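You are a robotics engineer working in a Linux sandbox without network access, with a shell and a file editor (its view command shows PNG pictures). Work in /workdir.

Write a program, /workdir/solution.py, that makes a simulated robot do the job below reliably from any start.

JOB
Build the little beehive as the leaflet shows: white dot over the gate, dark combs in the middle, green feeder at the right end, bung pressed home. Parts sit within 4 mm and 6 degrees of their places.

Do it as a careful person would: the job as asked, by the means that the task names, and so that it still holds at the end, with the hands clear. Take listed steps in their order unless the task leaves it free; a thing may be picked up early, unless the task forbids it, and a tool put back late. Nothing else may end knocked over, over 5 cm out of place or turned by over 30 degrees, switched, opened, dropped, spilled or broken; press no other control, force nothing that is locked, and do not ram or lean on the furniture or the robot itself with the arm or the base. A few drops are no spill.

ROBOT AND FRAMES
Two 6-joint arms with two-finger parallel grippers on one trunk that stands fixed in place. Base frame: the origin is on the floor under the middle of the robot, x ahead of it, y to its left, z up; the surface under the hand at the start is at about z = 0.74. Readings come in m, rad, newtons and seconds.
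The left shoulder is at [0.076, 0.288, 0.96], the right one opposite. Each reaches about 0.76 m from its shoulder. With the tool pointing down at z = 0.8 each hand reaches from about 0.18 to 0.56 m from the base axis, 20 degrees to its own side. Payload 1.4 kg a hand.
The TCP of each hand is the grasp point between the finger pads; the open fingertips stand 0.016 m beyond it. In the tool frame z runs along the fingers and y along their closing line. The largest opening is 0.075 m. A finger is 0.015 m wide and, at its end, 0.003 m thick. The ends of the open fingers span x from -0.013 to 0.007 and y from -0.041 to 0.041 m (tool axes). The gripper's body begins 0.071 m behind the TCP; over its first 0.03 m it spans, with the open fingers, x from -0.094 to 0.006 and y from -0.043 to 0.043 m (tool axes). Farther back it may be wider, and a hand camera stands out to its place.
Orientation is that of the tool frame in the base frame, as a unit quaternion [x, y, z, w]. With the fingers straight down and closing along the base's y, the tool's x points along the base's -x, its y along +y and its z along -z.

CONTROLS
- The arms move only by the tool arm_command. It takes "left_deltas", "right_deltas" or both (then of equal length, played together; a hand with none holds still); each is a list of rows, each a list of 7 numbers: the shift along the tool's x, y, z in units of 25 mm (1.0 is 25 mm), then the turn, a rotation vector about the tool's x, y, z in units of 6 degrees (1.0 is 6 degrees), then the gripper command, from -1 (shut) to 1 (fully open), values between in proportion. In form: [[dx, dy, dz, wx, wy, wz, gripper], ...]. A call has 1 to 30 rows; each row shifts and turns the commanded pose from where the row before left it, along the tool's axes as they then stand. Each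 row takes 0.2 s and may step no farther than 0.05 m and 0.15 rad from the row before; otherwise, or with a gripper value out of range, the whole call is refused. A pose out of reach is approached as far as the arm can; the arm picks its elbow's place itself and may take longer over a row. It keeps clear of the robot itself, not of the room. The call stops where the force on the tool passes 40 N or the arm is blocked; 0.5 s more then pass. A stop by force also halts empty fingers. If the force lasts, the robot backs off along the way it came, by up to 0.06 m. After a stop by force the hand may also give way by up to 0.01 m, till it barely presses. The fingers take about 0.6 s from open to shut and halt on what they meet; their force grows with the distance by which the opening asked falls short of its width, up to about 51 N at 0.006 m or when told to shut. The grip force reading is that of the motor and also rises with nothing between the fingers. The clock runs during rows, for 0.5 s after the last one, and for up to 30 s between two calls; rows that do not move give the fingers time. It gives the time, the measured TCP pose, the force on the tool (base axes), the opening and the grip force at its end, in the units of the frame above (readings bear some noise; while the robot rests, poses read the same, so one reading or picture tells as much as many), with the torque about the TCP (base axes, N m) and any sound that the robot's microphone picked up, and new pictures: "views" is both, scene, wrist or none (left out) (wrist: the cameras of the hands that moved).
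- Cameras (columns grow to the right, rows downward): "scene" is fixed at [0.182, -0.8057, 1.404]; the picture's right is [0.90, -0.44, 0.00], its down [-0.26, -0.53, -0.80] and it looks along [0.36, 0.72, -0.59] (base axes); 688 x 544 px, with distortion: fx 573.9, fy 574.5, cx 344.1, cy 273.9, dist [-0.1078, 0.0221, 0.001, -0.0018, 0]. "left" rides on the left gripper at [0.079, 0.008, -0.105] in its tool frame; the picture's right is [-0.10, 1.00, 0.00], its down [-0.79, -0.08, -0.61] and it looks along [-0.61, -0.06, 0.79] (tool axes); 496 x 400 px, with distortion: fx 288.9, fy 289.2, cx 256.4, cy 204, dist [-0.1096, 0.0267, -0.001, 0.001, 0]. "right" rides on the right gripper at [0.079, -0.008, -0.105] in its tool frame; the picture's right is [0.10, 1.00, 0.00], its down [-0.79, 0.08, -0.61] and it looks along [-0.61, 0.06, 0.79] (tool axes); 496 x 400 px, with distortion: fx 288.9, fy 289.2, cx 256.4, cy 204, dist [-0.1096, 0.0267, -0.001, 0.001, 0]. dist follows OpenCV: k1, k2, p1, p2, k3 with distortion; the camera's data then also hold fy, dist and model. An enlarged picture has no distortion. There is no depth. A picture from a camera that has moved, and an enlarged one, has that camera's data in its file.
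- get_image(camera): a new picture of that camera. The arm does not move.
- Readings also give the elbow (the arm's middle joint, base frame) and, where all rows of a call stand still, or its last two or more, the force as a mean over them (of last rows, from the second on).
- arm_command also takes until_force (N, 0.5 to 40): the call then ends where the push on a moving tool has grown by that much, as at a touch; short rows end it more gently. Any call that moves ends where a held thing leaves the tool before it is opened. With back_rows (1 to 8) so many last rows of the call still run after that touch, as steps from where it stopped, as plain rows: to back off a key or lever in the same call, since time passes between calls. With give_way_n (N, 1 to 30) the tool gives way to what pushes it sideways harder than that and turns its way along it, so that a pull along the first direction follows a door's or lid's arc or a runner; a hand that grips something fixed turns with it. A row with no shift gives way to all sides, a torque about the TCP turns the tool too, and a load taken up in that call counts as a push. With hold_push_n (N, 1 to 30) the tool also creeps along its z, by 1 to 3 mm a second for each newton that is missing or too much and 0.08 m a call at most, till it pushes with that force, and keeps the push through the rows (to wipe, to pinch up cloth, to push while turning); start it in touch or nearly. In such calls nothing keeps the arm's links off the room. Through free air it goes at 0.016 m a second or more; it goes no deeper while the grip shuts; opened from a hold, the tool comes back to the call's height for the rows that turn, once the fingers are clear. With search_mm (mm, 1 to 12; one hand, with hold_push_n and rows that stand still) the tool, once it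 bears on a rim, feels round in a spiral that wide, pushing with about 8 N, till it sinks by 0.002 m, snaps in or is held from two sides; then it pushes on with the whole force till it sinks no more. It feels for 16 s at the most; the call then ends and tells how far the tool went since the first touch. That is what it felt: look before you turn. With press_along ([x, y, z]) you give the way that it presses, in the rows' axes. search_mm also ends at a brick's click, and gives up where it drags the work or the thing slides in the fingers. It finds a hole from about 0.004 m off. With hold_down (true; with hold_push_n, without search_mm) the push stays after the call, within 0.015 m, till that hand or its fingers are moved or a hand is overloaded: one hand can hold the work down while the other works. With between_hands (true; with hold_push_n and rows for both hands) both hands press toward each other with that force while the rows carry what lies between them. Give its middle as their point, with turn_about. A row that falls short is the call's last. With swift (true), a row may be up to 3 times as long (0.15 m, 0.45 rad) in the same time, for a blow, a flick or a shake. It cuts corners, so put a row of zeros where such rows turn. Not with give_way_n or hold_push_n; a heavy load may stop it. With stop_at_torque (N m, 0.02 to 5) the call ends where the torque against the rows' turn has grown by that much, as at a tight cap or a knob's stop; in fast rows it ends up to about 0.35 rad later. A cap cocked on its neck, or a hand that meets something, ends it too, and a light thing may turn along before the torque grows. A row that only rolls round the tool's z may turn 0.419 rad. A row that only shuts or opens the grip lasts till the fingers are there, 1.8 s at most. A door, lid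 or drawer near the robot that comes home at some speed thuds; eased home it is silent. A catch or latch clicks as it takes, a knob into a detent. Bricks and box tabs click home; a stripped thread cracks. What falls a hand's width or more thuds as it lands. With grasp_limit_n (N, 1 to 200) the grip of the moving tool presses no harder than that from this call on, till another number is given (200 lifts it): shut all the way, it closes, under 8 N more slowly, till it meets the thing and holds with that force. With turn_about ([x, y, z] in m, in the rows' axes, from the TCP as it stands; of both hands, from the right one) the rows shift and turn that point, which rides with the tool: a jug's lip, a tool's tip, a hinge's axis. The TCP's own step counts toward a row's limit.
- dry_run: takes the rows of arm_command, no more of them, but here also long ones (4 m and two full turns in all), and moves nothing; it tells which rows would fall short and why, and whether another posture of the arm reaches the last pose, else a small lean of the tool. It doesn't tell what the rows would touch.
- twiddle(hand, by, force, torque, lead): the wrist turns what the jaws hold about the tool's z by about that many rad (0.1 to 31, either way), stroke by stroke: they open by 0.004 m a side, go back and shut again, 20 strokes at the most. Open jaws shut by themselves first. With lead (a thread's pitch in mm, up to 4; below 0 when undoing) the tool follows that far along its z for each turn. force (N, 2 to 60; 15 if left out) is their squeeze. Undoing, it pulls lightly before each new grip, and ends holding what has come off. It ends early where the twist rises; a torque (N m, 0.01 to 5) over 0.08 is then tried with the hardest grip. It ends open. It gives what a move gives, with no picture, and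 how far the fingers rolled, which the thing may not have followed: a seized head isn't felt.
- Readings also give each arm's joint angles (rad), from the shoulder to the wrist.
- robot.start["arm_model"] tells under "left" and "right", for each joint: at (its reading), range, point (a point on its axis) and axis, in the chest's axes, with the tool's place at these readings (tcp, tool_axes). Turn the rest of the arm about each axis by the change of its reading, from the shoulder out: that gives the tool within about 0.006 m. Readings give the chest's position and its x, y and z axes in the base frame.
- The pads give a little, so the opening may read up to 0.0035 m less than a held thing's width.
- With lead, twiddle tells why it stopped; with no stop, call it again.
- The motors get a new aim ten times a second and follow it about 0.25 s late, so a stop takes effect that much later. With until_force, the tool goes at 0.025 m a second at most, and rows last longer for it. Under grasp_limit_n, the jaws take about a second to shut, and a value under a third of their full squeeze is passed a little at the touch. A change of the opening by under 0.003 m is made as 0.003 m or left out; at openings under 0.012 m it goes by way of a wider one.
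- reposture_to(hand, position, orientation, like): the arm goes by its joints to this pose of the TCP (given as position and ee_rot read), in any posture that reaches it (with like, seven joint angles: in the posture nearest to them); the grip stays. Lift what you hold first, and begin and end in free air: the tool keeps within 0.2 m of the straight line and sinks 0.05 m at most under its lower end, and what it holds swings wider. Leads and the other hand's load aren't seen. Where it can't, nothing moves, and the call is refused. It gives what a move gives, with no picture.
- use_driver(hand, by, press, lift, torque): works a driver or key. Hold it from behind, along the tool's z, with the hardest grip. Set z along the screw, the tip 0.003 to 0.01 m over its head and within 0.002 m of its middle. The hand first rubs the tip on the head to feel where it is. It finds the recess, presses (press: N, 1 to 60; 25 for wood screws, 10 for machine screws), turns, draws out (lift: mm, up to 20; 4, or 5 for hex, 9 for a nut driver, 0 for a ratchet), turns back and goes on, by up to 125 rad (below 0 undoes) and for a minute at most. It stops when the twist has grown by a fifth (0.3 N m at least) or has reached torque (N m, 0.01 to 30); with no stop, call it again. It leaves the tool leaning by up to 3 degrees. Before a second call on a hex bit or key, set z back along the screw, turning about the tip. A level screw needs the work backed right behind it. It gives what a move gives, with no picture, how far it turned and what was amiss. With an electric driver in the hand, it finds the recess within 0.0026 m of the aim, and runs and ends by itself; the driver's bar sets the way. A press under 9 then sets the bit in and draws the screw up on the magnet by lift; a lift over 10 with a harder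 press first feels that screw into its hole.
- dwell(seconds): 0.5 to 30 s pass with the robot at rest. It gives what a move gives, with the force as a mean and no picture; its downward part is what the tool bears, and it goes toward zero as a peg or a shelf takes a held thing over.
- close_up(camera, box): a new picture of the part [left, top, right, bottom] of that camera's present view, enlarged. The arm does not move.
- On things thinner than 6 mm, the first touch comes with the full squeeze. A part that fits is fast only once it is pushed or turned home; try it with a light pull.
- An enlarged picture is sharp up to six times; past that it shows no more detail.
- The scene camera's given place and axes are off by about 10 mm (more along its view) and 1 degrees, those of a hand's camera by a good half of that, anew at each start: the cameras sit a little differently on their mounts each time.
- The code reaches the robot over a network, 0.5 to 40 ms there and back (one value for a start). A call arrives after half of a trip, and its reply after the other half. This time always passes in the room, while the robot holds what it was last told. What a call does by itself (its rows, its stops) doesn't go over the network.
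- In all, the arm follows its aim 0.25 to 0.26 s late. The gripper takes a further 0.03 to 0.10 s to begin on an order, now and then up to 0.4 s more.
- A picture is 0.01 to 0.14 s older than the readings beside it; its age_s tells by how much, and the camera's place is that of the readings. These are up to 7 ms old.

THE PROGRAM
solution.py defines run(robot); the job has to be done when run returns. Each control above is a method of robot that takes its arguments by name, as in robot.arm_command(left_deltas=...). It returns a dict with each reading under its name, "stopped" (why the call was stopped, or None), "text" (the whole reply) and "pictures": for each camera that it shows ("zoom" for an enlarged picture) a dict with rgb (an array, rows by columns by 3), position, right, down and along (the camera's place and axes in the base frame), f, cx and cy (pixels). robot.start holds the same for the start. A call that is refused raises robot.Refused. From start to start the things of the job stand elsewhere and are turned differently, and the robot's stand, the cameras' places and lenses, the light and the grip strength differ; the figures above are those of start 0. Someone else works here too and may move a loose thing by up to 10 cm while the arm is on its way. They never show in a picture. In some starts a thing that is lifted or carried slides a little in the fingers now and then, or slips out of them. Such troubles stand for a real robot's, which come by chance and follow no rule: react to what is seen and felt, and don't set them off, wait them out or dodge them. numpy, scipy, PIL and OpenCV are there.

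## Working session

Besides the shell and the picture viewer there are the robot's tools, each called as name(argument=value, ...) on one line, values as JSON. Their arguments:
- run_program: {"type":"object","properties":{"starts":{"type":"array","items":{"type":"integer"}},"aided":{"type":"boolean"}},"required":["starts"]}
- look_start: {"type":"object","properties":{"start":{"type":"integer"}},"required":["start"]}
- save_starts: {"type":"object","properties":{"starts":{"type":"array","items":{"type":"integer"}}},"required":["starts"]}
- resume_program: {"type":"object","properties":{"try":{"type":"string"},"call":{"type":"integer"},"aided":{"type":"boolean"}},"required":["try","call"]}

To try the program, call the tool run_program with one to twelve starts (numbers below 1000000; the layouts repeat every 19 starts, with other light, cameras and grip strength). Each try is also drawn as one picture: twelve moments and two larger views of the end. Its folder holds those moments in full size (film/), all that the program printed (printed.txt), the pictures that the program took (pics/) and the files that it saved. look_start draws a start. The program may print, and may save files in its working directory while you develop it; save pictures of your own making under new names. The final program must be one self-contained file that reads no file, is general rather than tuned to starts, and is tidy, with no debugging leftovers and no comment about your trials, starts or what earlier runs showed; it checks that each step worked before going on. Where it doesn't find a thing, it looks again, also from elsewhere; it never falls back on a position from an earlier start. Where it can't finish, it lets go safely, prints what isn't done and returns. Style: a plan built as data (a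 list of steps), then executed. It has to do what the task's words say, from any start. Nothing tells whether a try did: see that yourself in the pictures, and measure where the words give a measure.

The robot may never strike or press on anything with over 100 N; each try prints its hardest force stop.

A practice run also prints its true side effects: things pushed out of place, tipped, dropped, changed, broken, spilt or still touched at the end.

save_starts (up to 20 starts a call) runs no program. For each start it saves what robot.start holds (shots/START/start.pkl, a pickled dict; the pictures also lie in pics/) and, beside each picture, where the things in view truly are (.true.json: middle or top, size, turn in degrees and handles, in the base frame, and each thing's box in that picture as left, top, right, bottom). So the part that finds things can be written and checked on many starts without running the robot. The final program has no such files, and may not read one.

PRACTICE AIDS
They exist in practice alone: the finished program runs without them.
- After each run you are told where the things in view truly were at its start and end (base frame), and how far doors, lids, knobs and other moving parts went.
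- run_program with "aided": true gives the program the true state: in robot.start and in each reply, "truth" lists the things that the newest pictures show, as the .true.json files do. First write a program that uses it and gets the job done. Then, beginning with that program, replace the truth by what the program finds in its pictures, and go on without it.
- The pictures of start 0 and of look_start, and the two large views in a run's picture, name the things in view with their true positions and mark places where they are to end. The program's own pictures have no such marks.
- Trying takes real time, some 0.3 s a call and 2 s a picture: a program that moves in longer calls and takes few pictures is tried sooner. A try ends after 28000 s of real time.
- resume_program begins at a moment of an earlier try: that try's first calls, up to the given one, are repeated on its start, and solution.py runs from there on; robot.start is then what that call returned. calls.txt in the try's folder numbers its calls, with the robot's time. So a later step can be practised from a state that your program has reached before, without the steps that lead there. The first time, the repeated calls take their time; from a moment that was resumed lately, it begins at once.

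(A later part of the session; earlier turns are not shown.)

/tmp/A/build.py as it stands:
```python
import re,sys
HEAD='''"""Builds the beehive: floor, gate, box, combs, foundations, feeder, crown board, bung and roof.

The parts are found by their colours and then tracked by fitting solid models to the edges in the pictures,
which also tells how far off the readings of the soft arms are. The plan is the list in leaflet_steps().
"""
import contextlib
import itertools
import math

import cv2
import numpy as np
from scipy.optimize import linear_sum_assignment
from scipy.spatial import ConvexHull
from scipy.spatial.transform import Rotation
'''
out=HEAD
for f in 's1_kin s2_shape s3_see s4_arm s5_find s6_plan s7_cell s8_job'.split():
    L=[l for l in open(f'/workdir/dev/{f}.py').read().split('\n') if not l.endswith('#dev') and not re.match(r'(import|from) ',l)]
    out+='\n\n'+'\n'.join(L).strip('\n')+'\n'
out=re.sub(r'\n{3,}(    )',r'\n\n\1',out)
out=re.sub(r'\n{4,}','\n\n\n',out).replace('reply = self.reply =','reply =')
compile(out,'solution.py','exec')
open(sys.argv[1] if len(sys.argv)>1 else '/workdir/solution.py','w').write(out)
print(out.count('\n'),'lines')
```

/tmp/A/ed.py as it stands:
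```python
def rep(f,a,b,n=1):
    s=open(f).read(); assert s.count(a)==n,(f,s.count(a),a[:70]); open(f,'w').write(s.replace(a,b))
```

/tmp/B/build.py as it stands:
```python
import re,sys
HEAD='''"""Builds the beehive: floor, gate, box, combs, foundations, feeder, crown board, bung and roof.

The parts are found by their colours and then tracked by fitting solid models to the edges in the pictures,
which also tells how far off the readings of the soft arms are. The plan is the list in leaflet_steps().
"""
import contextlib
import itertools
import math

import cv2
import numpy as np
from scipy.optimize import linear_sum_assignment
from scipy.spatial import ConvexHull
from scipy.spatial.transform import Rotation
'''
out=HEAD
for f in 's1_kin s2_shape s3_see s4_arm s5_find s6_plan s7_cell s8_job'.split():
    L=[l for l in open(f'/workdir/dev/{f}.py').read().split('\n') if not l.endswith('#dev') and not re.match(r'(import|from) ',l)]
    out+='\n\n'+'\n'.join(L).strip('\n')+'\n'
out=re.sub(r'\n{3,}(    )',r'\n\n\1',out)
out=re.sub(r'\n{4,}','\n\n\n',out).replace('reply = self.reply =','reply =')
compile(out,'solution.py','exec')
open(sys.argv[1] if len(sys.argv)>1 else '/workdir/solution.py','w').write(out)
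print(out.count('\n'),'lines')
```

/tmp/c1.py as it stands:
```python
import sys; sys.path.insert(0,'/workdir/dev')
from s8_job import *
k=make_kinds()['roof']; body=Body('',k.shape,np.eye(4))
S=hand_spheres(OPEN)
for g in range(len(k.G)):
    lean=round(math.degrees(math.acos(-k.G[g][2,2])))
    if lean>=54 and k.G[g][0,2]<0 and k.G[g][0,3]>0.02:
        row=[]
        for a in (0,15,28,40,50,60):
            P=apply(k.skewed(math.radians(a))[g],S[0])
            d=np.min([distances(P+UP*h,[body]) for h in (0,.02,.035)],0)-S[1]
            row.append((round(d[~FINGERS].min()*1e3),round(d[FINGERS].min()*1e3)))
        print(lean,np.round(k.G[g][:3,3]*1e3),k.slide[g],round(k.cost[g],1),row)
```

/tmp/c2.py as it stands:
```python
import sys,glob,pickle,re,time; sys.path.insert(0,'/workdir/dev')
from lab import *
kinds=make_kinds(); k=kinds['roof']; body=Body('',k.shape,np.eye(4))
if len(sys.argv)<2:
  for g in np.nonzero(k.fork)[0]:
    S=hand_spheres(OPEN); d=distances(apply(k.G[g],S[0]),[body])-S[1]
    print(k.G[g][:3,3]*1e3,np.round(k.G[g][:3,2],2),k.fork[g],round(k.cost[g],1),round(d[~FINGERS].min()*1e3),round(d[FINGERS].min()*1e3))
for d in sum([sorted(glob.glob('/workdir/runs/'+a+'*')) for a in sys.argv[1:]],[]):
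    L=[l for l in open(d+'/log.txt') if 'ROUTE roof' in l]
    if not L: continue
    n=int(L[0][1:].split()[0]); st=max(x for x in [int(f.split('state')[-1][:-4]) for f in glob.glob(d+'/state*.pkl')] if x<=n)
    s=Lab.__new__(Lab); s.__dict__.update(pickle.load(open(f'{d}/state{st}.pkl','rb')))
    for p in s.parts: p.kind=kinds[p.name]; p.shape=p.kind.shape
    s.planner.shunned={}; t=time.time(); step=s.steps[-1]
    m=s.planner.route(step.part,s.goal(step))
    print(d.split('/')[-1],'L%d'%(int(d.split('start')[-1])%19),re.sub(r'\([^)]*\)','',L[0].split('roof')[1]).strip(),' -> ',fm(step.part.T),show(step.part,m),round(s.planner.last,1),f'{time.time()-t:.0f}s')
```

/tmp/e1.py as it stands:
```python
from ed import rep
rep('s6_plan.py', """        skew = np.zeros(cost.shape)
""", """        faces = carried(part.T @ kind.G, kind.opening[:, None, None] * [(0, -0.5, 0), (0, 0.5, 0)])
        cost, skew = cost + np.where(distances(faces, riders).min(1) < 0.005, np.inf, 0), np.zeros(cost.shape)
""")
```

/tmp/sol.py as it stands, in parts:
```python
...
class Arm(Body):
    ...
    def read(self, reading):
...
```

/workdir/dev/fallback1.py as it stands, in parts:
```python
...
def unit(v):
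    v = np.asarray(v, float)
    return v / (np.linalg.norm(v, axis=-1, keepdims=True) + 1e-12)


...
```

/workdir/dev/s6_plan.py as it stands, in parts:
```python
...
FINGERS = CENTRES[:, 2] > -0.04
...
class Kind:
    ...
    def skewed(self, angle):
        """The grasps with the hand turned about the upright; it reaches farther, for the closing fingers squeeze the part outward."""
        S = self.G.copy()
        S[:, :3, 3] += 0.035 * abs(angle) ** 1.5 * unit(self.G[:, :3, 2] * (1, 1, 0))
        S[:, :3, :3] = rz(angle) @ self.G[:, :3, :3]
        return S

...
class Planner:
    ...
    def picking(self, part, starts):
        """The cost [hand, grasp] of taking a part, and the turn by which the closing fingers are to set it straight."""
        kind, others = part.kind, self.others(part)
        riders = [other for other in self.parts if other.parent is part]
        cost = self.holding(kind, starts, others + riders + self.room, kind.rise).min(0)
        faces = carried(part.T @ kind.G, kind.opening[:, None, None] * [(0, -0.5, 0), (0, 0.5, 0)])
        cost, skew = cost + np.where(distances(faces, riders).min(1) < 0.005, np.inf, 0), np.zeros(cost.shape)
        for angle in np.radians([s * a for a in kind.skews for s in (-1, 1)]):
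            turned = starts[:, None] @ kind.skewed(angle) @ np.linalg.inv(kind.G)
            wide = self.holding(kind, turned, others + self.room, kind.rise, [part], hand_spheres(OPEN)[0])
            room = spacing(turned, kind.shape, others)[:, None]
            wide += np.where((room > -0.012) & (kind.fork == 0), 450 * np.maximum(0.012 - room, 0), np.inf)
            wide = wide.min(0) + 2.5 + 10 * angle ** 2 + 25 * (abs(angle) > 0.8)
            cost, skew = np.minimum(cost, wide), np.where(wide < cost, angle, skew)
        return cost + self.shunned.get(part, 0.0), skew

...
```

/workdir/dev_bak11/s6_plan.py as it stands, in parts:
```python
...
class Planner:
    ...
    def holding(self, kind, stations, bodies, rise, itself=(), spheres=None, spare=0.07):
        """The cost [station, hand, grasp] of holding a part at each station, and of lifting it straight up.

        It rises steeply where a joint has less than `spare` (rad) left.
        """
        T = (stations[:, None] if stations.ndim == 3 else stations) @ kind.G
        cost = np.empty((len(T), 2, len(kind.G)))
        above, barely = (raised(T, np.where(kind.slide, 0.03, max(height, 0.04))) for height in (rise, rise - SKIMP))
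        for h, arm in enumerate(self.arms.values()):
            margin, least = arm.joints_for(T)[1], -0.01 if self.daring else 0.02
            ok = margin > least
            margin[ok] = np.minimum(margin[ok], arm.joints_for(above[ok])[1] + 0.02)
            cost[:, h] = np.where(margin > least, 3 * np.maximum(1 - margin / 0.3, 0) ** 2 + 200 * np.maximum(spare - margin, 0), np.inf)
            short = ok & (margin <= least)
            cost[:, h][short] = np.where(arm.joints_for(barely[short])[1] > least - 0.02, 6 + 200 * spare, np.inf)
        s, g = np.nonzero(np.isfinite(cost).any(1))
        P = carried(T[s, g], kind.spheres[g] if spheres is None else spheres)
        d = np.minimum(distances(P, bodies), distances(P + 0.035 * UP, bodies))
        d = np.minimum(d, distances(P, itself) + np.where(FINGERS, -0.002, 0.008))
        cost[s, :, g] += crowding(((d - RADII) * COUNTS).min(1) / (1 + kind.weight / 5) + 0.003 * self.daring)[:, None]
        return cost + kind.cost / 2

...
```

View /tmp/s.png

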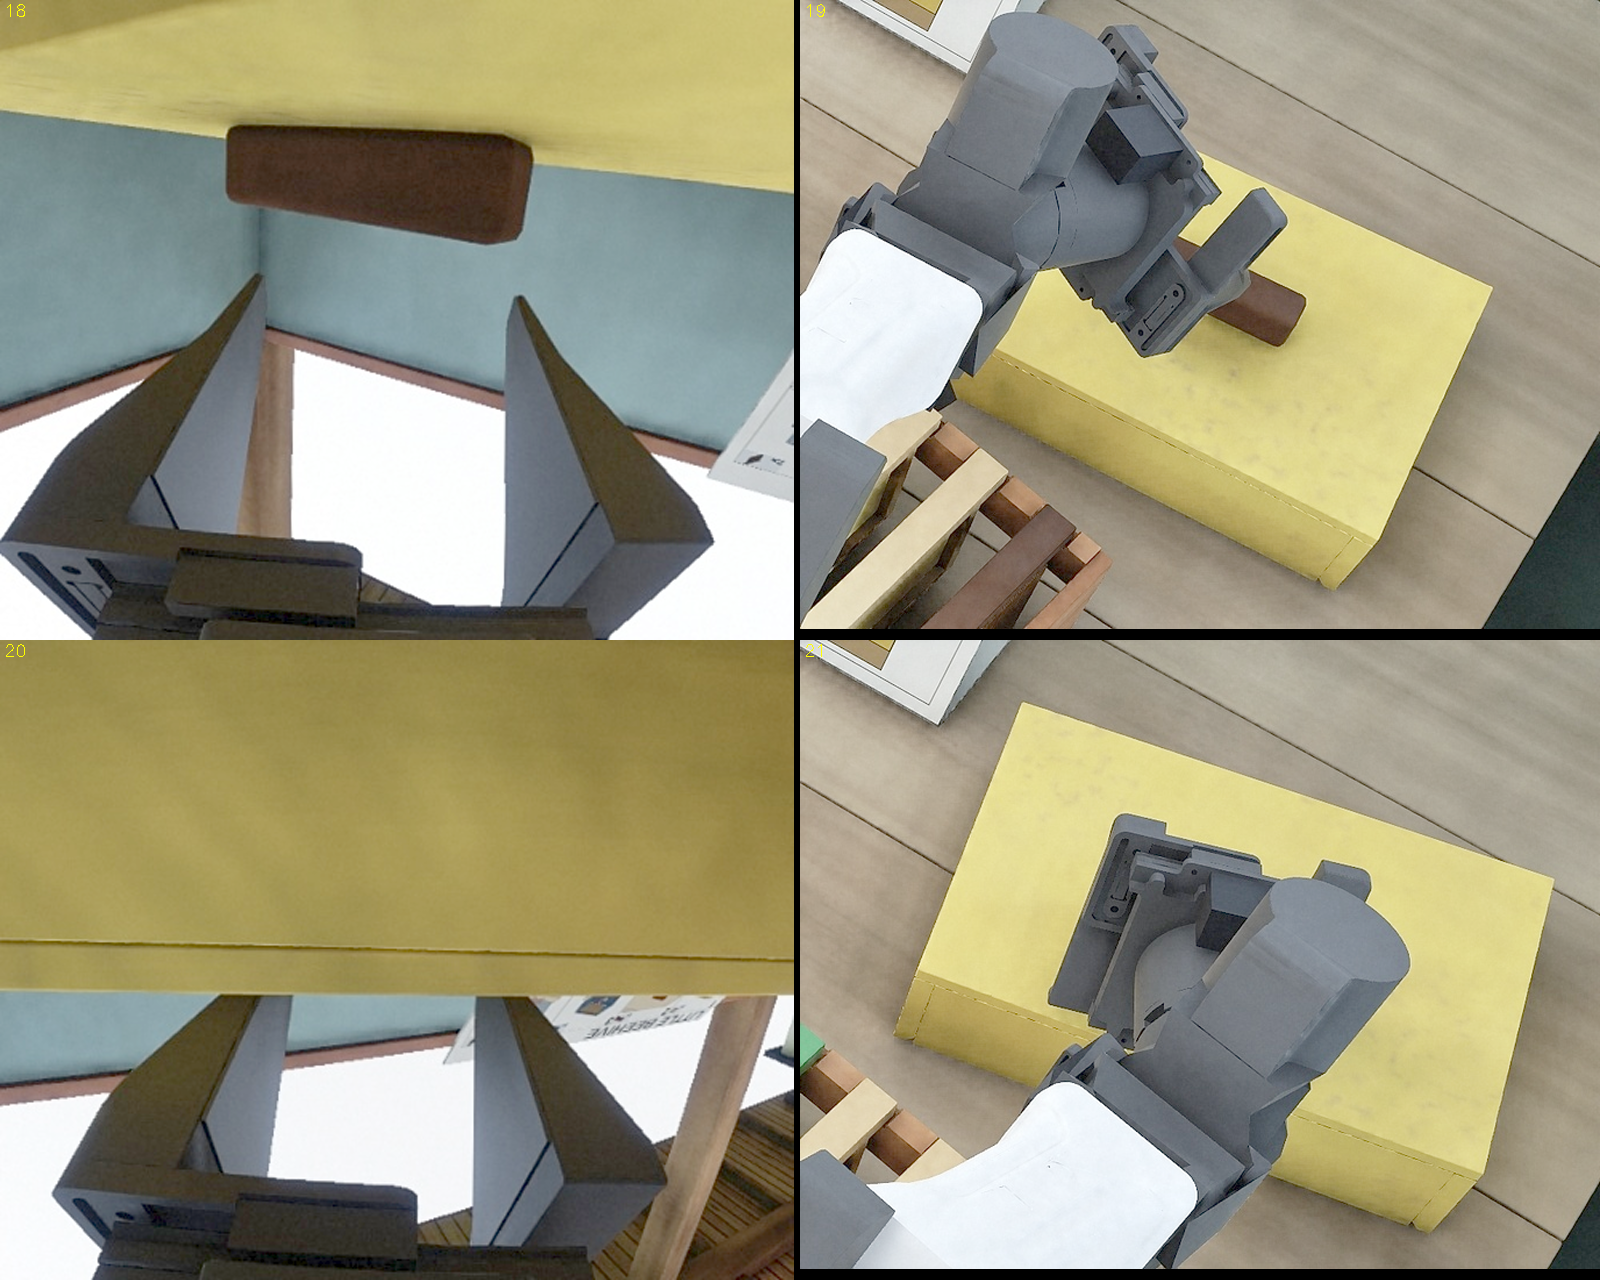

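```bash
cd /workdir/dev; export OMP_NUM_THREADS=1 OPENBLAS_NUM_THREADS=1; cp ../dev_bak11/s6_plan.py ../dev_bak11/s8_job.py ../dev_bak11/lab.py .; PYTHONPATH=.:$PYTHONPATH python3 /tmp/e1.py; cat > /tmp/e4.py <<'EOF'
from ed import rep
f='s6_plan.py'
rep(f,"""        S[:, :3, 3] += 0.035 * abs(angle) ** 1.5 * unit(self.G[:, :3, 2] * (1, 1, 0))
""","""        S[:, :3, 3] += 0.043 * abs(angle) ** 3 * (unit(self.G[:, :3, 2] * (1, 1, 0)) - 0.08 * UP)
""")
rep(f,"np.where(FINGERS, -0.002, 0.008))","np.where(FINGERS, -0.002, 0.005))")
rep(f,"""            turned = starts[:, None] @ kind.skewed(angle) @ np.linalg.inv(kind.G)
""","""            S = kind.skewed(angle)
            turned = starts[:, None] @ S @ np.linalg.inv(kind.G)
""")
rep(f,"""            cost, skew = np.minimum(cost, wide), np.where""","""            wide += 800 * angle ** 2 * np.maximum(0.01 + S[:, 0, 3] * np.sign(S[:, 0, 2]), 0)  # a finger far from the end rides up
            cost, skew = np.minimum(cost, wide), np.where""")
EOF
PYTHONPATH=.:$PYTHONPATH python3 /tmp/e4.py; python3 /tmp/c1.py;  python3 /tmp/c2.py 042 043 045 049
```

```text
54 [30.  0. 85.] False 2.3 [(28, 6), (20, 6), (5, 6), (0, 5), (3, 3), (10, -4)]
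62 [30.  0. 85.] False 2.7 [(18, 7), (12, 7), (0, 7), (-12, 6), (2, -1), (4, -4)]
70 [30.  0. 85.] False 3.1 [(16, 9), (11, 9), (-5, 8), (-16, 8), (-2, 0), (-2, -7)]
54 [39.  0. 85.] False 3.0 [(28, 6), (28, 6), (10, 6), (4, 5), (3, 3), (10, -4)]
62 [39.  0. 85.] False 3.4 [(27, 7), (21, 7), (9, 7), (-3, 6), (2, 3), (4, -4)]
70 [39.  0. 85.] False 3.8 [(18, 9), (16, 9), (4, 8), (-9, 8), (-2, 2), (-2, -7)]
54 [24.  0. 93.] True 1.3 [(22, 14), (14, 14), (9, 12), (8, 10), (11, 3), (18, -1)]
62 [24.  0. 93.] True 1.7 [(18, 15), (11, 15), (-6, 11), (-9, 8), (2, 3), (12, -3)]
70 [24.  0. 93.] True 2.5 [(10, 17), (5, 17), (-11, 11), (-19, 6), (-2, 2), (6, -4)]
042_start2111 L2 r54[-39   0]~-40> 12.6  ->  (618,-285,739,86) r62[-39   0]~-28>(550,0,856,82) 11.1 1s
042_start2113 L4 r54[30  0]~50=l54[-30   0]> 22.5  ->  (708,-337,739,90) r54[39  0]~50=(350,-60,920,-100)l54[-16   0]>(580,29,856,-61) 23.2 1s
042_start2115 L6 r54[39  0]~15=l70[-30   0]> 21.9  ->  (609,-271,739,102) r54[39  0]~15=(350,-60,920,-100)l70[-30   0]>(629,20,856,-74) 22.6 1s
042_start2117 L8 r70[-30   0]=l62[30  0]> 13.2  ->  (785,-305,738,-5) r70[-30   0]=(350,-60,920,80)l62[30  0]>(631,-9,856,135) 13.2 1s
042_start2122 L13 r70[-30   0]~-15> 8.3  ->  (716,-418,739,56) r70[-30   0]~-15>(559,-67,856,76) 8.2 0s
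042_start2125 L16 r70[39  0]~50> 23.5  ->  (755,-343,739,97) r70[39  0]~50>(670,23,857,-112) 24.1 1s
043_start2117 L8 r70[-30   0]=l62[30  0]> 13.4  ->  (785,-304,739,-5) r70[-30   0]=(350,-60,920,80)l62[30  0]>(625,-8,856,138) 13.4 1s
043_start2126 L17 r62[30  0]~50=l62[-30   0]> 24.4  ->  (698,-339,739,80) r62[39  0]~50=(350,-60,920,-100)l62[-30   0]>(631,-19,856,-56) 24.9 1s
043_start2127 L18 r70[39  0]~15> 8.7  ->  (644,-387,739,95) r70[39  0]~15>(607,-77,855,148) 8.9 0s
043_start2128 L0 r62[39  0]~15=l70[-30   0]> 18.4  ->  (608,-343,739,99) r62[39  0]~15=(350,-60,920,-100)l70[-30   0]>(615,43,856,-72) 18.7 1s
043_start2129 L1 r54[30  0]~28> 8.5  ->  (587,-343,739,101) r54[0 0]>(530,-34,856,160) 9.8 1s
043_start2130 L2 r54[-39   0]~-28> 8.9  ->  (616,-288,739,86) r54[-39   0]~-28>(543,1,855,80) 8.7 0s
045_start2131 L3 r70[-30   0]=l54[30  0]> 12.2  ->  (823,-310,739,-2) r70[-30   0]=(350,-60,920,80)l54[30  0]>(599,-47,855,127) 12.2 1s
045_start2133 L5 r54[30  0]=l70[-30   0]> 12.0  ->  (658,-376,739,124) r54[30  0]=(350,-60,920,-100)l70[-30   0]>(596,26,856,-76) 12.0 1s
045_start2134 L6 r54[39  0]~15=l70[-30   0]> 22.9  ->  (602,-269,739,102) r54[39  0]~15=(350,-60,920,-100)l70[-30   0]>(626,23,856,-76) 23.3 1s
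045_start2136 L8 r70[-30   0]=l62[30  0]> 13.3  ->  (785,-306,739,-5) r70[-30   0]=(350,-60,920,80)l62[30  0]>(627,-8,856,137) 13.3 1s
049_start2137 L9 r62[-16   0]> 3.2  ->  (654,-269,739,7) r62[-16   0]>(529,-2,856,-25) 3.2 0s
049_start2138 L10 r62[-30   0]> 2.8  ->  (592,-151,739,81) r62[-30   0]>(542,169,856,58) 2.8 0s
049_start2139 L11 r62[30  0]~15> 8.0  ->  (609,-285,739,102) r70[30  0]~15>(535,20,855,-87) 8.1 0s
049_start2140 L12 r70[39  0]=l54[-16   0]> 13.7  ->  (739,-391,739,123) r70[39  0]=(350,-60,920,-100)l54[-16   0]>(587,51,856,-57) 13.7 1s
049_start2141 L13 r70[-30   0]~-15> 8.1  ->  (716,-420,739,56) r70[-30   0]~-15>(555,-72,856,75) 8.0 0s
049_start2142 L14 r62[30  0]~15> 7.2  ->  (571,-274,739,92) r62[16  0]~15>(531,38,855,-90) 7.4 0s
049_start2143 L15 r70[-39   0]~-28> 15.2  ->  (662,-236,739,93) r70[-39   0]~-28>(525,66,855,89) 12.0 0s
049_start2144 L16 r70[39  0]~50> 17.4  ->  (756,-341,739,97) r70[39  0]~50>(667,14,856,-111) 18.0 1s
```

run_program(starts=[2145,2151,2163,2182,2164], aided=true)

```text
start 2145: the program ran to its end; ended at 121 s after 45 calls; force stops 0; side effects: hv roof is still touched; picture: runs/051_start2145/film.png
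truly, at the start (base frame, m): hive floor middle [0.674, 0.001, 0.758], turned 85.0 degrees; entrance gate middle [0.486, 0.107, 0.765], turned -54.0 degrees; hive box middle [0.708, 0.371, 0.795], turned 11.0 degrees; foundation frame middle [0.463, -0.211, 0.797], turned -87.0 degrees; foundation frame middle [0.469, -0.334, 0.797], turned -87.0 degrees; comb frame middle [0.465, -0.252, 0.797], turned -87.0 degrees; comb frame middle [0.473, -0.416, 0.797], turned -87.0 degrees; foundation frame middle [0.471, -0.375, 0.797], turned -87.0 degrees; frame feeder middle [0.467, -0.293, 0.797], turned -87.0 degrees; crown board middle [0.463, 0.312, 0.752], turned -91.0 degrees; hive roof middle [0.701, -0.337, 0.785], turned -100.0 degrees; cork bung middle [0.432, 0.002, 0.755], turned -114.0 degrees; gate block middle [0.486, 0.107, 0.748], turned -54.0 degrees; frame rack middle [0.468, -0.313, 0.789], turned -87.0 degrees
truly, at the end (base frame, m): hive floor middle [0.674, 0.001, 0.758], turned 85.0 degrees; entrance gate middle [0.486, 0.107, 0.765], turned -54.0 degrees; hive box middle [0.708, 0.371, 0.795], turned 11.0 degrees; foundation frame middle [0.463, -0.211, 0.797], turned -87.0 degrees; foundation frame middle [0.469, -0.334, 0.797], turned -87.0 degrees; comb frame middle [0.465, -0.252, 0.797], turned -87.0 degrees; comb frame middle [0.473, -0.416, 0.797], turned -87.0 degrees; foundation frame middle [0.471, -0.375, 0.797], turned -87.0 degrees; frame feeder middle [0.467, -0.293, 0.797], turned -87.0 degrees; crown board middle [0.463, 0.312, 0.752], turned -91.0 degrees; hive roof middle [0.72, -0.358, 0.844], turned -50.0 degrees; cork bung middle [0.432, 0.002, 0.755], turned -114.0 degrees; frame rack middle [0.468, -0.313, 0.789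], turned -87.0 degrees; leaflet middle [0.955, -0.11, 0.873], turned -87.0 degrees

start 2151: the program ran to its end; ended at 110 s after 46 calls; force stops 0; side effects: hv roof is still touched; picture: runs/051_start2151/film.png
truly, at the start (base frame, m): hive floor middle [0.67, 0.003, 0.758], turned 98.0 degrees; entrance gate middle [0.472, 0.191, 0.765], turned -118.0 degrees; hive box middle [0.699, 0.332, 0.795], turned 70.0 degrees; foundation frame middle [0.462, -0.134, 0.797], turned -93.0 degrees; foundation frame middle [0.456, -0.256, 0.797], turned -93.0 degrees; comb frame middle [0.46, -0.175, 0.797], turned -93.0 degrees; comb frame middle [0.451, -0.338, 0.797], turned -93.0 degrees; foundation frame middle [0.453, -0.297, 0.797], turned -93.0 degrees; frame feeder middle [0.458, -0.215, 0.797], turned -93.0 degrees; crown board middle [0.471, 0.385, 0.752], turned -80.0 degrees; hive roof middle [0.702, -0.339, 0.785], turned 90.0 degrees; cork bung middle [0.437, -0.005, 0.755], turned 174.0 degrees; gate block middle [0.472, 0.191, 0.748], turned -118.0 degrees; frame rack middle [0.457, -0.236, 0.789], turned -93.0 degrees
truly, at the end (base frame, m): hive floor middle [0.67, 0.003, 0.758], turned 98.0 degrees; entrance gate middle [0.472, 0.191, 0.765], turned -118.0 degrees; hive box middle [0.699, 0.332, 0.795], turned 70.0 degrees; foundation frame middle [0.462, -0.134, 0.797], turned -93.0 degrees; foundation frame middle [0.456, -0.256, 0.797], turned -93.0 degrees; comb frame middle [0.46, -0.175, 0.797], turned -93.0 degrees; comb frame middle [0.451, -0.338, 0.797], turned -93.0 degrees; foundation frame middle [0.453, -0.297, 0.797], turned -93.0 degrees; frame feeder middle [0.458, -0.215, 0.797], turned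 -93.0 degrees; crown board middle [0.471, 0.385, 0.752], turned -80.0 degrees; hive roof middle [0.722, -0.355, 0.847], turned 140.0 degrees; cork bung middle [0.437, -0.005, 0.755], turned 174.0 degrees; frame rack middle [0.457, -0.236, 0.789], turned -93.0 degrees; gate block middle [0.472, 0.191, 0.748], turned -118.0 degrees; leaflet middle [0.934, 0.05, 0.873], turned -87.0 degrees

start 2163: the program ran to its end; ended at 123 s after 58 calls; force stops 0; side effects: hv roof is still touched; picture: runs/051_start2163/film.png
truly, at the start (base frame, m): hive floor middle [0.697, 0.105, 0.758], turned -96.0 degrees; entrance gate middle [0.533, 0.147, 0.765], turned -95.0 degrees; hive box middle [0.723, 0.486, 0.795], turned 74.0 degrees; foundation frame middle [0.534, -0.143, 0.797], turned -98.0 degrees; foundation frame middle [0.517, -0.265, 0.797], turned -98.0 degrees; comb frame middle [0.528, -0.184, 0.797], turned -98.0 degrees; comb frame middle [0.506, -0.346, 0.797], turned -98.0 degrees; foundation frame middle [0.512, -0.306, 0.797], turned -98.0 degrees; frame feeder middle [0.523, -0.225, 0.797], turned -98.0 degrees; crown board middle [0.512, 0.395, 0.752], turned -91.0 degrees; hive roof middle [0.749, -0.342, 0.785], turned -84.0 degrees; cork bung middle [0.5, 0.026, 0.755], turned 134.0 degrees; gate block middle [0.533, 0.147, 0.748], turned -95.0 degrees; frame rack middle [0.52, -0.245, 0.789], turned -98.0 degrees
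truly, at the end (base frame, m): hive floor middle [0.697, 0.105, 0.758], turned -96.0 degrees; entrance gate middle [0.533, 0.147, 0.765], turned -95.0 degrees; hive box middle [0.723, 0.486, 0.795], turned 74.0 degrees; foundation frame middle [0.534, -0.143, 0.797], turned -98.0 degrees; foundation frame middle [0.517, -0.265, 0.797], turned -98.0 degrees; comb frame middle [0.528, -0.184, 0.797], turned -98.0 degrees; comb frame middle [0.506, -0.346, 0.797], turned -98.0 degrees; foundation frame middle [0.512, -0.306, 0.797], turned -98.0 degrees; frame feeder middle [0.523, -0.225, 0.797], turned -98.0 degrees; crown board middle [0.512, 0.395, 0.752], turned -91.0 degrees; hive roof middle [0.768, -0.355, 0.841], turned -44.0 degrees; cork bung middle [0.5, 0.026, 0.755], turned 134.0 degrees; frame rack middle [0.52, -0.245, 0.789], turned -98.0 degrees; gate block middle [0.533, 0.147, 0.748], turned -95.0 degrees; leaflet middle [0.936, 0.047, 0.873], turned -90.0 degrees

start 2182: the program ran to its end; ended at 142 s after 73 calls; force stops 0; side effects: hv roof is still touched; picture: runs/051_start2182/film.png
truly, at the start (base frame, m): hive floor middle [0.697, 0.105, 0.758], turned -96.0 degrees; entrance gate middle [0.533, 0.147, 0.765], turned -95.0 degrees; hive box middle [0.723, 0.486, 0.795], turned 74.0 degrees; foundation frame middle [0.534, -0.143, 0.797], turned -98.0 degrees; foundation frame middle [0.517, -0.265, 0.797], turned -98.0 degrees; comb frame middle [0.528, -0.184, 0.797], turned -98.0 degrees; comb frame middle [0.506, -0.346, 0.797], turned -98.0 degrees; foundation frame middle [0.512, -0.306, 0.797], turned -98.0 degrees; frame feeder middle [0.523, -0.225, 0.797], turned -98.0 degrees; crown board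 middle [0.512, 0.395, 0.752], turned -91.0 degrees; hive roof middle [0.749, -0.342, 0.785], turned -84.0 degrees; cork bung middle [0.5, 0.026, 0.755], turned 134.0 degrees; gate block middle [0.533, 0.147, 0.748], turned -95.0 degrees; frame rack middle [0.52, -0.245, 0.789], turned -98.0 degrees
truly, at the end (base frame, m): hive floor middle [0.697, 0.105, 0.758], turned -96.0 degrees; entrance gate middle [0.533, 0.147, 0.765], turned -95.0 degrees; hive box middle [0.723, 0.486, 0.795], turned 74.0 degrees; foundation frame middle [0.534, -0.143, 0.797], turned -98.0 degrees; foundation frame middle [0.517, -0.265, 0.797], turned -98.0 degrees; comb frame middle [0.528, -0.184, 0.797], turned -98.0 degrees; comb frame middle [0.506, -0.346, 0.797], turned -98.0 degrees; foundation frame middle [0.512, -0.306, 0.797], turned -98.0 degrees; frame feeder middle [0.523, -0.225, 0.797], turned -98.0 degrees; crown board middle [0.512, 0.395, 0.752], turned -91.0 degrees; hive roof middle [0.77, -0.359, 0.841], turned -44.0 degrees; cork bung middle [0.5, 0.026, 0.755], turned 134.0 degrees; frame rack middle [0.52, -0.245, 0.789], turned -98.0 degrees; gate block middle [0.533, 0.147, 0.748], turned -95.0 degrees; leaflet middle [0.936, 0.047, 0.873], turned -90.0 degrees

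start 2164: the program ran to its end; ended at 105 s after 45 calls; force stops 0; side effects: hv roof is still touched; picture: runs/051_start2164/film.png
truly, at the start (base frame, m): hive floor middle [0.674, 0.001, 0.758], turned 85.0 degrees; entrance gate middle [0.486, 0.107, 0.765], turned -54.0 degrees; hive box middle [0.708, 0.371, 0.795], turned 11.0 degrees; foundation frame middle [0.463, -0.211, 0.797], turned -87.0 degrees; foundation frame middle [0.469, -0.334, 0.797], turned -87.0 degrees; comb frame middle [0.465, -0.252, 0.797], turned -87.0 degrees; comb frame middle [0.473, -0.416, 0.797], turned -87.0 degrees; foundation frame middle [0.471, -0.375, 0.797], turned -87.0 degrees; frame feeder middle [0.467, -0.293, 0.797], turned -87.0 degrees; crown board middle [0.463, 0.312, 0.752], turned -91.0 degrees; hive roof middle [0.701, -0.337, 0.785], turned -100.0 degrees; cork bung middle [0.432, 0.002, 0.755], turned -114.0 degrees; frame rack middle [0.468, -0.313, 0.789], turned -87.0 degrees; gate block middle [0.486, 0.107, 0.748], turned -54.0 degrees
truly, at the end (base frame, m): hive floor middle [0.674, 0.001, 0.758], turned 85.0 degrees; entrance gate middle [0.486, 0.107, 0.765], turned -54.0 degrees; hive box middle [0.708, 0.371, 0.795], turned 11.0 degrees; foundation frame middle [0.463, -0.211, 0.797], turned -87.0 degrees; foundation frame middle [0.469, -0.334, 0.797], turned -87.0 degrees; comb frame middle [0.465, -0.252, 0.797], turned -87.0 degrees; comb frame middle [0.473, -0.416, 0.797], turned -87.0 degrees; foundation frame middle [0.471, -0.375, 0.797], turned -87.0 degrees; frame feeder middle [0.467, -0.293, 0.797], turned -87.0 degrees; crown board middle [0.463, 0.312, 0.752], turned -91.0 degrees; hive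 roof middle [0.711, -0.337, 0.843], turned -127.0 degrees; cork bung middle [0.432, 0.002, 0.755], turned -114.0 degrees; frame rack middle [0.468, -0.313, 0.789], turned -87.0 degrees; leaflet middle [0.955, -0.11, 0.873], turned -87.0 degrees
```

```bash
cd /workdir/dev; for d in /workdir/runs/051*; do echo == $d; grep "ROUTE\|MISHAP\|gap\|AFTER\|HELD\|Error" $d/log.txt | cut -c1-140; done
```

```text
== /workdir/runs/051_start2145
[32 99s 124] ROUTE roof (699,-336,739,80) r62[39  0]~50 13.9
[39 116s 139] gap 0.0218
[45 121s 147] HELD [37.5 -0.1 83.7]
== /workdir/runs/051_start2151
[32 86s 116] ROUTE roof (700,-340,739,90) r62[39  0]~50 13.4
[40 106s 133] gap 0.0218
[46 110s 142] HELD [35.9  0.4 82.1]
== /workdir/runs/051_start2163
[29 76s 103] ROUTE roof (750,-341,739,97) r70[39  0]~50 14.4
[38 98s 124] gap 0.0488
[38 98s 124] MISHAP the fingers missed the roof
[44 104s 133] ROUTE roof (758,-357,740,107) r70[39  0]~28 12.7
[52 118s 145] gap 0.0218
[58 123s 152] HELD [42.5 -0.2 83. ]
== /workdir/runs/051_start2164
[30 78s 96] ROUTE roof (699,-338,739,80) r70[-39   0]~-28 13.7
[39 100s 112] gap 0.0217
[45 105s 119] HELD [-38.9  -1.9  86.3]
== /workdir/runs/051_start2182
[32 84s 112] ROUTE roof (748,-344,739,96) r70[39  0]~50 14.3
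[40 104s 131] gap 0.0472
[40 104s 131] MISHAP the fingers missed the roof
[46 110s 140] ROUTE roof (757,-360,740,108) r70[39  0]~28 11.9
[53 121s 148] gap 0.0218
[62 129s 158] MISHAP the roof has to be taken anew
[63 129s 160] ROUTE roof (778,-360,740,136) r70[39  0] 5.9
[70 138s 168] gap 0.0218
[73 142s 172] HELD [40.8  0.3 82.1]
```

```bash
cd /workdir/dev; export OMP_NUM_THREADS=1 OPENBLAS_NUM_THREADS=1; cat > /tmp/e5.py <<'EOF'
from ed import rep
rep('s6_plan.py',"0.043 * abs(angle) ** 3 *","0.04 * abs(angle) ** 2.5 *")
EOF
PYTHONPATH=.:$PYTHONPATH python3 /tmp/e5.py; python3 /tmp/c1.py | sed -n 6p; python3 build.py /tmp/sol.py; cat > /tmp/unused.py <<'EOF'
import ast,re,sys
src=open('/tmp/sol.py').read(); t=ast.parse(src)
names=set()
for n in ast.walk(t):
    if isinstance(n,(ast.FunctionDef,ast.ClassDef)): names.add(n.name)
    if isinstance(n,ast.Name) and isinstance(n.ctx,ast.Store): names.add(n.id)
    if isinstance(n,ast.Attribute) and isinstance(n.ctx,ast.Store): names.add(n.attr)
    if isinstance(n,ast.alias): names.add(n.asname or n.name)
loads={n.id for n in ast.walk(t) if isinstance(n,ast.Name) and isinstance(n.ctx,ast.Load)}|{n.attr for n in ast.walk(t) if isinstance(n,ast.Attribute) and isinstance(n.ctx,ast.Load)}
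print('unused',sorted(names-loads))
import builtins
args={a.arg for n in ast.walk(t) if isinstance(n,ast.arguments) for a in n.args+n.kwonlyargs+([n.vararg] if n.vararg else [])}|{n.name for n in ast.walk(t) if isinstance(n,ast.ExceptHandler)}
print('undefined',sorted({n.id for n in ast.walk(t) if isinstance(n,ast.Name)}-names-args-set(dir(builtins))))
for f in ast.walk(t):
    if isinstance(f,ast.FunctionDef):
        st={n.id for n in ast.walk(f) if isinstance(n,ast.Name) and isinstance(n.ctx,ast.Store)}|{a.arg for a in f.args.args}
        ld={n.id for n in ast.walk(f) if isinstance(n,ast.Name) and isinstance(n.ctx,ast.Load)}
        if st-ld-{'_','self'}: print(f.name,st-ld-{'_','self'})
print('long',[ (i+1,len(l)) for i,l in enumerate(src.split('\n')) if len(l)>135])
EOF
python3 /tmp/unused.py; grep -n "print(\|open(\|note\|truth\|start 0\|trial\|dev" /tmp/sol.py | cut -c1-150
```

```text
70 [39.  0. 85.] False 3.8 [(18, 9), (16, 9), (3, 8), (-9, 8), (-2, 2), (2, -6)]
2586 lines
unused ['_']
undefined []
__init__ {'who'}
long [(244, 137), (1432, 137), (1687, 152)]
570:    """Covariance of a pose in its own axes, from standard deviations."""
584:        """Sets the free bodies to a deviation from their start, counted in standard deviations."""
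603:        """Pixels along each normal per standard deviation of the free bodies, and per metre."""
1887:        """Fits a part on trial from each start and leaves it where it fits best, but never in the place of another.
1894:            trial = Belief()
1895:            trial.reset(part, cov)
1896:            fit = trial.fit(views, group, group + [body for body in self.bodies() if body not in group])
2517:        """Gets the hands clear after a mishap, and notes what has to be sought."""
2578:            print(f"Not found: the {part.name}")
2580:        print("Not done: " + ", ".join(undone) if undone else "The beehive is built.")
```

```bash
sed -n 1,275p /tmp/sol.py
```

```text
"""Builds the beehive: floor, gate, box, combs, foundations, feeder, crown board, bung and roof.

The parts are found by their colours and then tracked by fitting solid models to the edges in the pictures,
which also tells how far off the readings of the soft arms are. The plan is the list in leaflet_steps().
"""
import contextlib
import itertools
import math

import cv2
import numpy as np
from scipy.optimize import linear_sum_assignment
from scipy.spatial import ConvexHull
from scipy.spatial.transform import Rotation


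# ---------------------------------------------------------------- geometry

UP = np.array([0.0, 0.0, 1.0])


def rot(v):
    return cv2.Rodrigues(np.asarray(v, float).reshape(3, 1))[0]


def rotvec(R):
    return Rotation.from_matrix(R).as_rotvec()


def rx(a):
    return rot([a, 0, 0])


def ry(a):
    return rot([0, a, 0])


def rz(a):
    return rot([0, 0, a])


def pose(p=(0, 0, 0), R=None):
    T = np.eye(4)
    T[:3, 3] = p
    if R is not None:
        T[:3, :3] = R
    return T


def flat(x, y, z, yaw):
    return pose((x, y, z), rz(yaw))


def inv(T):
    R = T[:3, :3].T
    return pose(-R @ T[:3, 3], R)


def apply(T, P):
    return np.asarray(P, float) @ T[:3, :3].T + T[:3, 3]


def shifted(T, d):
    return pose(T[:3, 3] + np.asarray(d, float), T[:3, :3])


def yaw_of(T):
    return math.atan2(T[1, 0] - T[0, 1], T[0, 0] + T[1, 1])


def wrap(a, period=2 * math.pi):
    return (a + period / 2) % period - period / 2


def unit(v):
    v = np.asarray(v, float)
    return v / (np.linalg.norm(v, axis=-1, keepdims=True) + 1e-12)


def gap(A, B):
    """Distance and angle between two poses."""
    return np.linalg.norm(A[:3, 3] - B[:3, 3]), np.linalg.norm(rotvec(A[:3, :3].T @ B[:3, :3]))


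def nudge(d):
    return pose(d[:3], rot(d[3:]))


def twist(A, B):
    """The shift and turn, in the axes of one pose, that lead to another."""
    D = inv(A) @ B
    return np.r_[D[:3, 3], rotvec(D[:3, :3])]


def adjoint(T):
    R = T[:3, :3]
    return np.block([[R, np.cross(T[:3, 3], R.T).T], [0 * R, R]])


def blend(A, B, t):
    R = A[:3, :3] @ rot(t * rotvec(A[:3, :3].T @ B[:3, :3]))
    return pose(A[:3, 3] + t * (B[:3, 3] - A[:3, 3]), R)


# ---------------------------------------------------------------- arm kinematics

SIDE = {"left": 1.0, "right": -1.0}
OTHER = {"left": "right", "right": "left"}
UPPER, FORE, BEND, WRIST, HIP = 0.264, 0.2523, 0.24, 0.0744, 0.02
LIMBS = ((UPPER, 42, 0), (FORE, 38, 25), (WRIST, 35, 45))
TCP = np.array([0.044, 0.0, 0.1658])
LOW = np.array([-2.5, -1.53, 0.24, -1.535, -1.535, -2.059])
HIGH = np.array([2.5, 2.05, 3.05, 1.535, 1.535, 2.059])


def shoulder(hand):
    return np.array([0.06, 0.3 * SIDE[hand], 0.96])


def joints_of(hand, angles):
    """The six moving joints, with the same signs for both arms."""
    s, q = -SIDE[hand], angles
    return np.array([s * q[0], q[1], q[3], q[4], s * (q[5] - math.pi / 2), s * q[6]])


def chain(hand, q):
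    """For joint angles (..., 6): the tool pose, and a point on each joint's axis with the axis itself."""
    q = np.asarray(q, float)
    c, s = np.cos(q)[..., None], np.sin(q)[..., None]
    out = c[..., 0, :] * [1, 0, 0] + s[..., 0, :] * [0, 1, 0]
    across = np.cross(UP, out)
    points = [shoulder(hand) + 0 * out, shoulder(hand) + HIP * out]
    for length, a in ((UPPER, q[..., 1:2]), (FORE, q[..., 1:2] + q[..., 2:3] - BEND), (WRIST, q[..., 1:4].sum(-1)[..., None])):
        along = np.sin(a) * out + np.cos(a) * UP
        points.append(points[-1] + length * along)
    hinge = np.cross(across, along)
    y, z = c[..., 4, :] * across + s[..., 4, :] * along, c[..., 4, :] * along - s[..., 4, :] * across
    T = np.zeros(q.shape[:-1] + (4, 4))
    T[..., :3, :3] = np.stack([c[..., 5, :] * hinge + s[..., 5, :] * y, c[..., 5, :] * y - s[..., 5, :] * hinge, z], -1)
    T[..., :3, 3], T[..., 3, 3] = points[-1] + T[..., :3, :3] @ TCP, 1.0
    return T, np.stack(points + points[-1:], -2), np.stack([UP + 0 * out, across, across, across, hinge, z], -2)


def fk(hand, q):
    return chain(hand, q)[0]


def jacobian(hand, q):
    T, points, axes = chain(hand, q)
    return np.vstack([np.cross(axes, T[:3, 3] - points).T, axes.T])


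def ik(hand, T, offset=0.0):
    """Joint readings for tool poses (..., 4, 4), and their least margin to a limit in rad."""
    R = T[..., :3, :3]
    w = T[..., :3, 3] - R @ TCP - shoulder(hand)
    q0 = np.arctan2(w[..., 1], w[..., 0])
    c, s = np.cos(q0)[..., None], np.sin(q0)[..., None]
    out, across, up = c * R[..., 0, :] + s * R[..., 1, :], c * R[..., 1, :] - s * R[..., 0, :], R[..., 2, :]
    pitch = np.arctan2(out[..., 2], up[..., 2]) % (2 * math.pi)
    q4 = -np.arcsin(np.clip(across[..., 2], -1, 1))
    q5 = np.arctan2(across[..., 0], across[..., 1])
    r = np.hypot(w[..., 0], w[..., 1]) - HIP - WRIST * np.sin(pitch)
    z = w[..., 2] - WRIST * np.cos(pitch)
    cosine = (r * r + z * z - UPPER ** 2 - FORE ** 2) / (2 * UPPER * FORE)
    bend = np.arccos(np.clip(cosine, -1, 1))
    q1 = np.arctan2(r, z) - np.arctan2(FORE * np.sin(bend), UPPER + FORE * np.cos(bend))
    q = np.stack([q0, q1, bend + BEND, pitch - q1 - bend - BEND, q4, q5], -1) - offset
    margin = np.minimum(q - LOW, HIGH - q)
    reserve = UPPER + FORE - np.hypot(r, z) - 0.003  # an arm that is nearly straight cannot be steered
    margin[..., 2] = np.minimum(HIGH[2] - q[..., 2], np.minimum(8 * reserve, 30 * reserve))
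    return q, margin.min(-1)


def tool_axes(heading, lean=0.0, side=0.0):
    """Fingers down and leaning towards the heading; the camera trails behind."""
    return rz(heading) @ ry(math.pi - lean) @ rx(side)


# ---------------------------------------------------------------- solid models (mm)

TABLE_Z = 0.74
RACK_SLOTS = 41 * (np.arange(6) - 2.5)
ANY, TABLE, PINE, BLUE, YELLOW, RED, GREEN, DARK, TEAK, WHITE, BLACK, WAX, CORK, BAR = range(14)


def block(x, y, z, stuff):
    return np.array([[i, j, k] for i in x for j in y for k in z], float), stuff


def prism(axis, span, outline, stuff):
    """A convex outline in the other two axes, drawn out along the given one."""
    return np.array([np.insert(np.array(p, float), axis, s) for s in span for p in outline]), stuff


def circle(radius, n=24):
    a = 2 * math.pi * np.arange(n + 1) / n
    return radius * np.c_[np.cos(a), np.sin(a)]


def mirrored(solids, axis):
    flip = np.where(np.arange(3) == axis, -1.0, 1.0)
    return solids + [(v * flip, stuff) for v, stuff in solids]


class Shape:
    """A union of convex solids: can be hit by rays, and knows points along its edges.

    A solid is its corners with one material, or with one for the faces across each axis.
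    """

    def __init__(self, solids, spacing=0.0015):
        self.verts = np.vstack([v for v, _ in solids]) / 1000
        planes, owner, edges, first = [], [], [], 0
        for index, (v, _) in enumerate(solids):
            v = v / 1000
            faces = ConvexHull(v).equations
            faces = faces[np.unique(np.round(faces, 5) + 0.0, axis=0, return_index=True)[1]]
            on = np.abs(v @ faces[:, :3].T + faces[:, 3]) < 1e-7
            for i, j in zip(*np.nonzero(np.triu(on.astype(int) @ on.T.astype(int), 1) >= 2)):
                a, b = np.nonzero(on[i] & on[j])[0][:2]
                edges.append((first + i, first + j, len(owner) + a, len(owner) + b))
            planes.append(faces)
            owner += [index] * len(faces)
            first += len(v)
        self.planes, self.owner = np.vstack(planes), np.array(owner)
        self.starts = np.nonzero(np.diff(self.owner, prepend=-1))[0]
        self.stuff = np.array([np.broadcast_to(stuff, 3) for _, stuff in solids])[self.owner, np.abs(self.planes[:, :3]).argmax(1)]
        self.lo, self.hi = self.verts.min(0), self.verts.max(0)
        self.centre, self.radius = (self.lo + self.hi) / 2, np.linalg.norm(self.hi - self.lo) / 2
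        self.corners = block(*zip(self.lo, self.hi), ANY)[0]
        self.edges = np.array(edges)
        start = self.verts[self.edges[:, 0]]
        along = self.verts[self.edges[:, 1]] - start
        count = np.maximum(1, (np.linalg.norm(along, axis=1) / spacing).astype(int))
        edge = np.repeat(np.arange(len(edges)), count)
        part = np.concatenate([(np.arange(n) + 0.5) / n for n in count])
        points = start[edge] + part[:, None] * along[edge]
        normals = self.planes[self.edges[edge, 2:], :3]
        keep = self.depth(points + 5e-5 * normals.sum(1)) > 0
        self.edge, self.part, self.points = edge[keep], part[keep], points[keep]
        self.normals, self.tangent = normals[keep], unit(along)[self.edge]
        turn = np.abs(unit(along) @ unit(along).T)
        joined = np.linalg.norm(self.verts[self.edges[:, :2]][:, None, :, None] - self.verts[self.edges[:, :2]][:, None], axis=-1) < 1e-6
        curved = (joined.any((2, 3)) & (turn > 0.93) & (turn < 0.995)).any(1)
        self.to_end = (np.minimum(part, 1 - part) * np.linalg.norm(along, axis=1)[edge] + curved[edge])[keep]
        self.spacing = spacing

    def depth(self, P):
        """Roughly the distance of points from the shape; negative inside."""
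        d = P @ self.planes[:, :3].T + self.planes[:, 3]
        return np.maximum.reduceat(d, self.starts, axis=1).min(1)

    def hit(self, origin, rays):
        """Distance along each ray and the index of the face that it meets first."""
        a = (self.planes[:, :3] @ origin + self.planes[:, 3]).astype(np.float32)
        b = (rays @ self.planes[:, :3].T).astype(np.float32)
        t = -a / np.where(np.abs(b) < 1e-9, 1e-9, b)
        entering = np.where(b <= -1e-9, t, -9.0)
        enter = np.maximum.reduceat(entering, self.starts, axis=1)
        leave = np.minimum.reduceat(np.where(b > -1e-9, t, 9.0), self.starts, axis=1)
        enter[(enter > leave) | (enter < 0)] = np.inf
        solid = enter.argmin(1)
        face = np.where(self.owner == solid[:, None], entering, -99.0).argmax(1)
        return enter[np.arange(len(rays)), solid], face


def floor_shape():
    side = prism(1, (-33, 67), [(119.4, 16), (130.2, 16), (130.2, 28), (122.4, 28), (119.4, 23)], PINE)
    back = prism(0, (-90, 90), [(91.3, 16), (102, 16), (102, 28), (94.3, 28), (91.3, 23)], PINE)
    post = [block((36.2, 43.6), (-78.5, -57.5), (16, 36), PINE)]
    for s in (-1, 1):
        cheek = [(4.7, 16), (10.5, 16), (10.5, 36), (6.2, 36), (4.7, 34)]
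        post.append(prism(0, (24.2, 36.2), [(-68 + s * y, z) for y, z in cheek], PINE))
    return Shape([block((-131, 131), (-103, 103), (0, 16), PINE), back] + mirrored([side] + post, 0))
```

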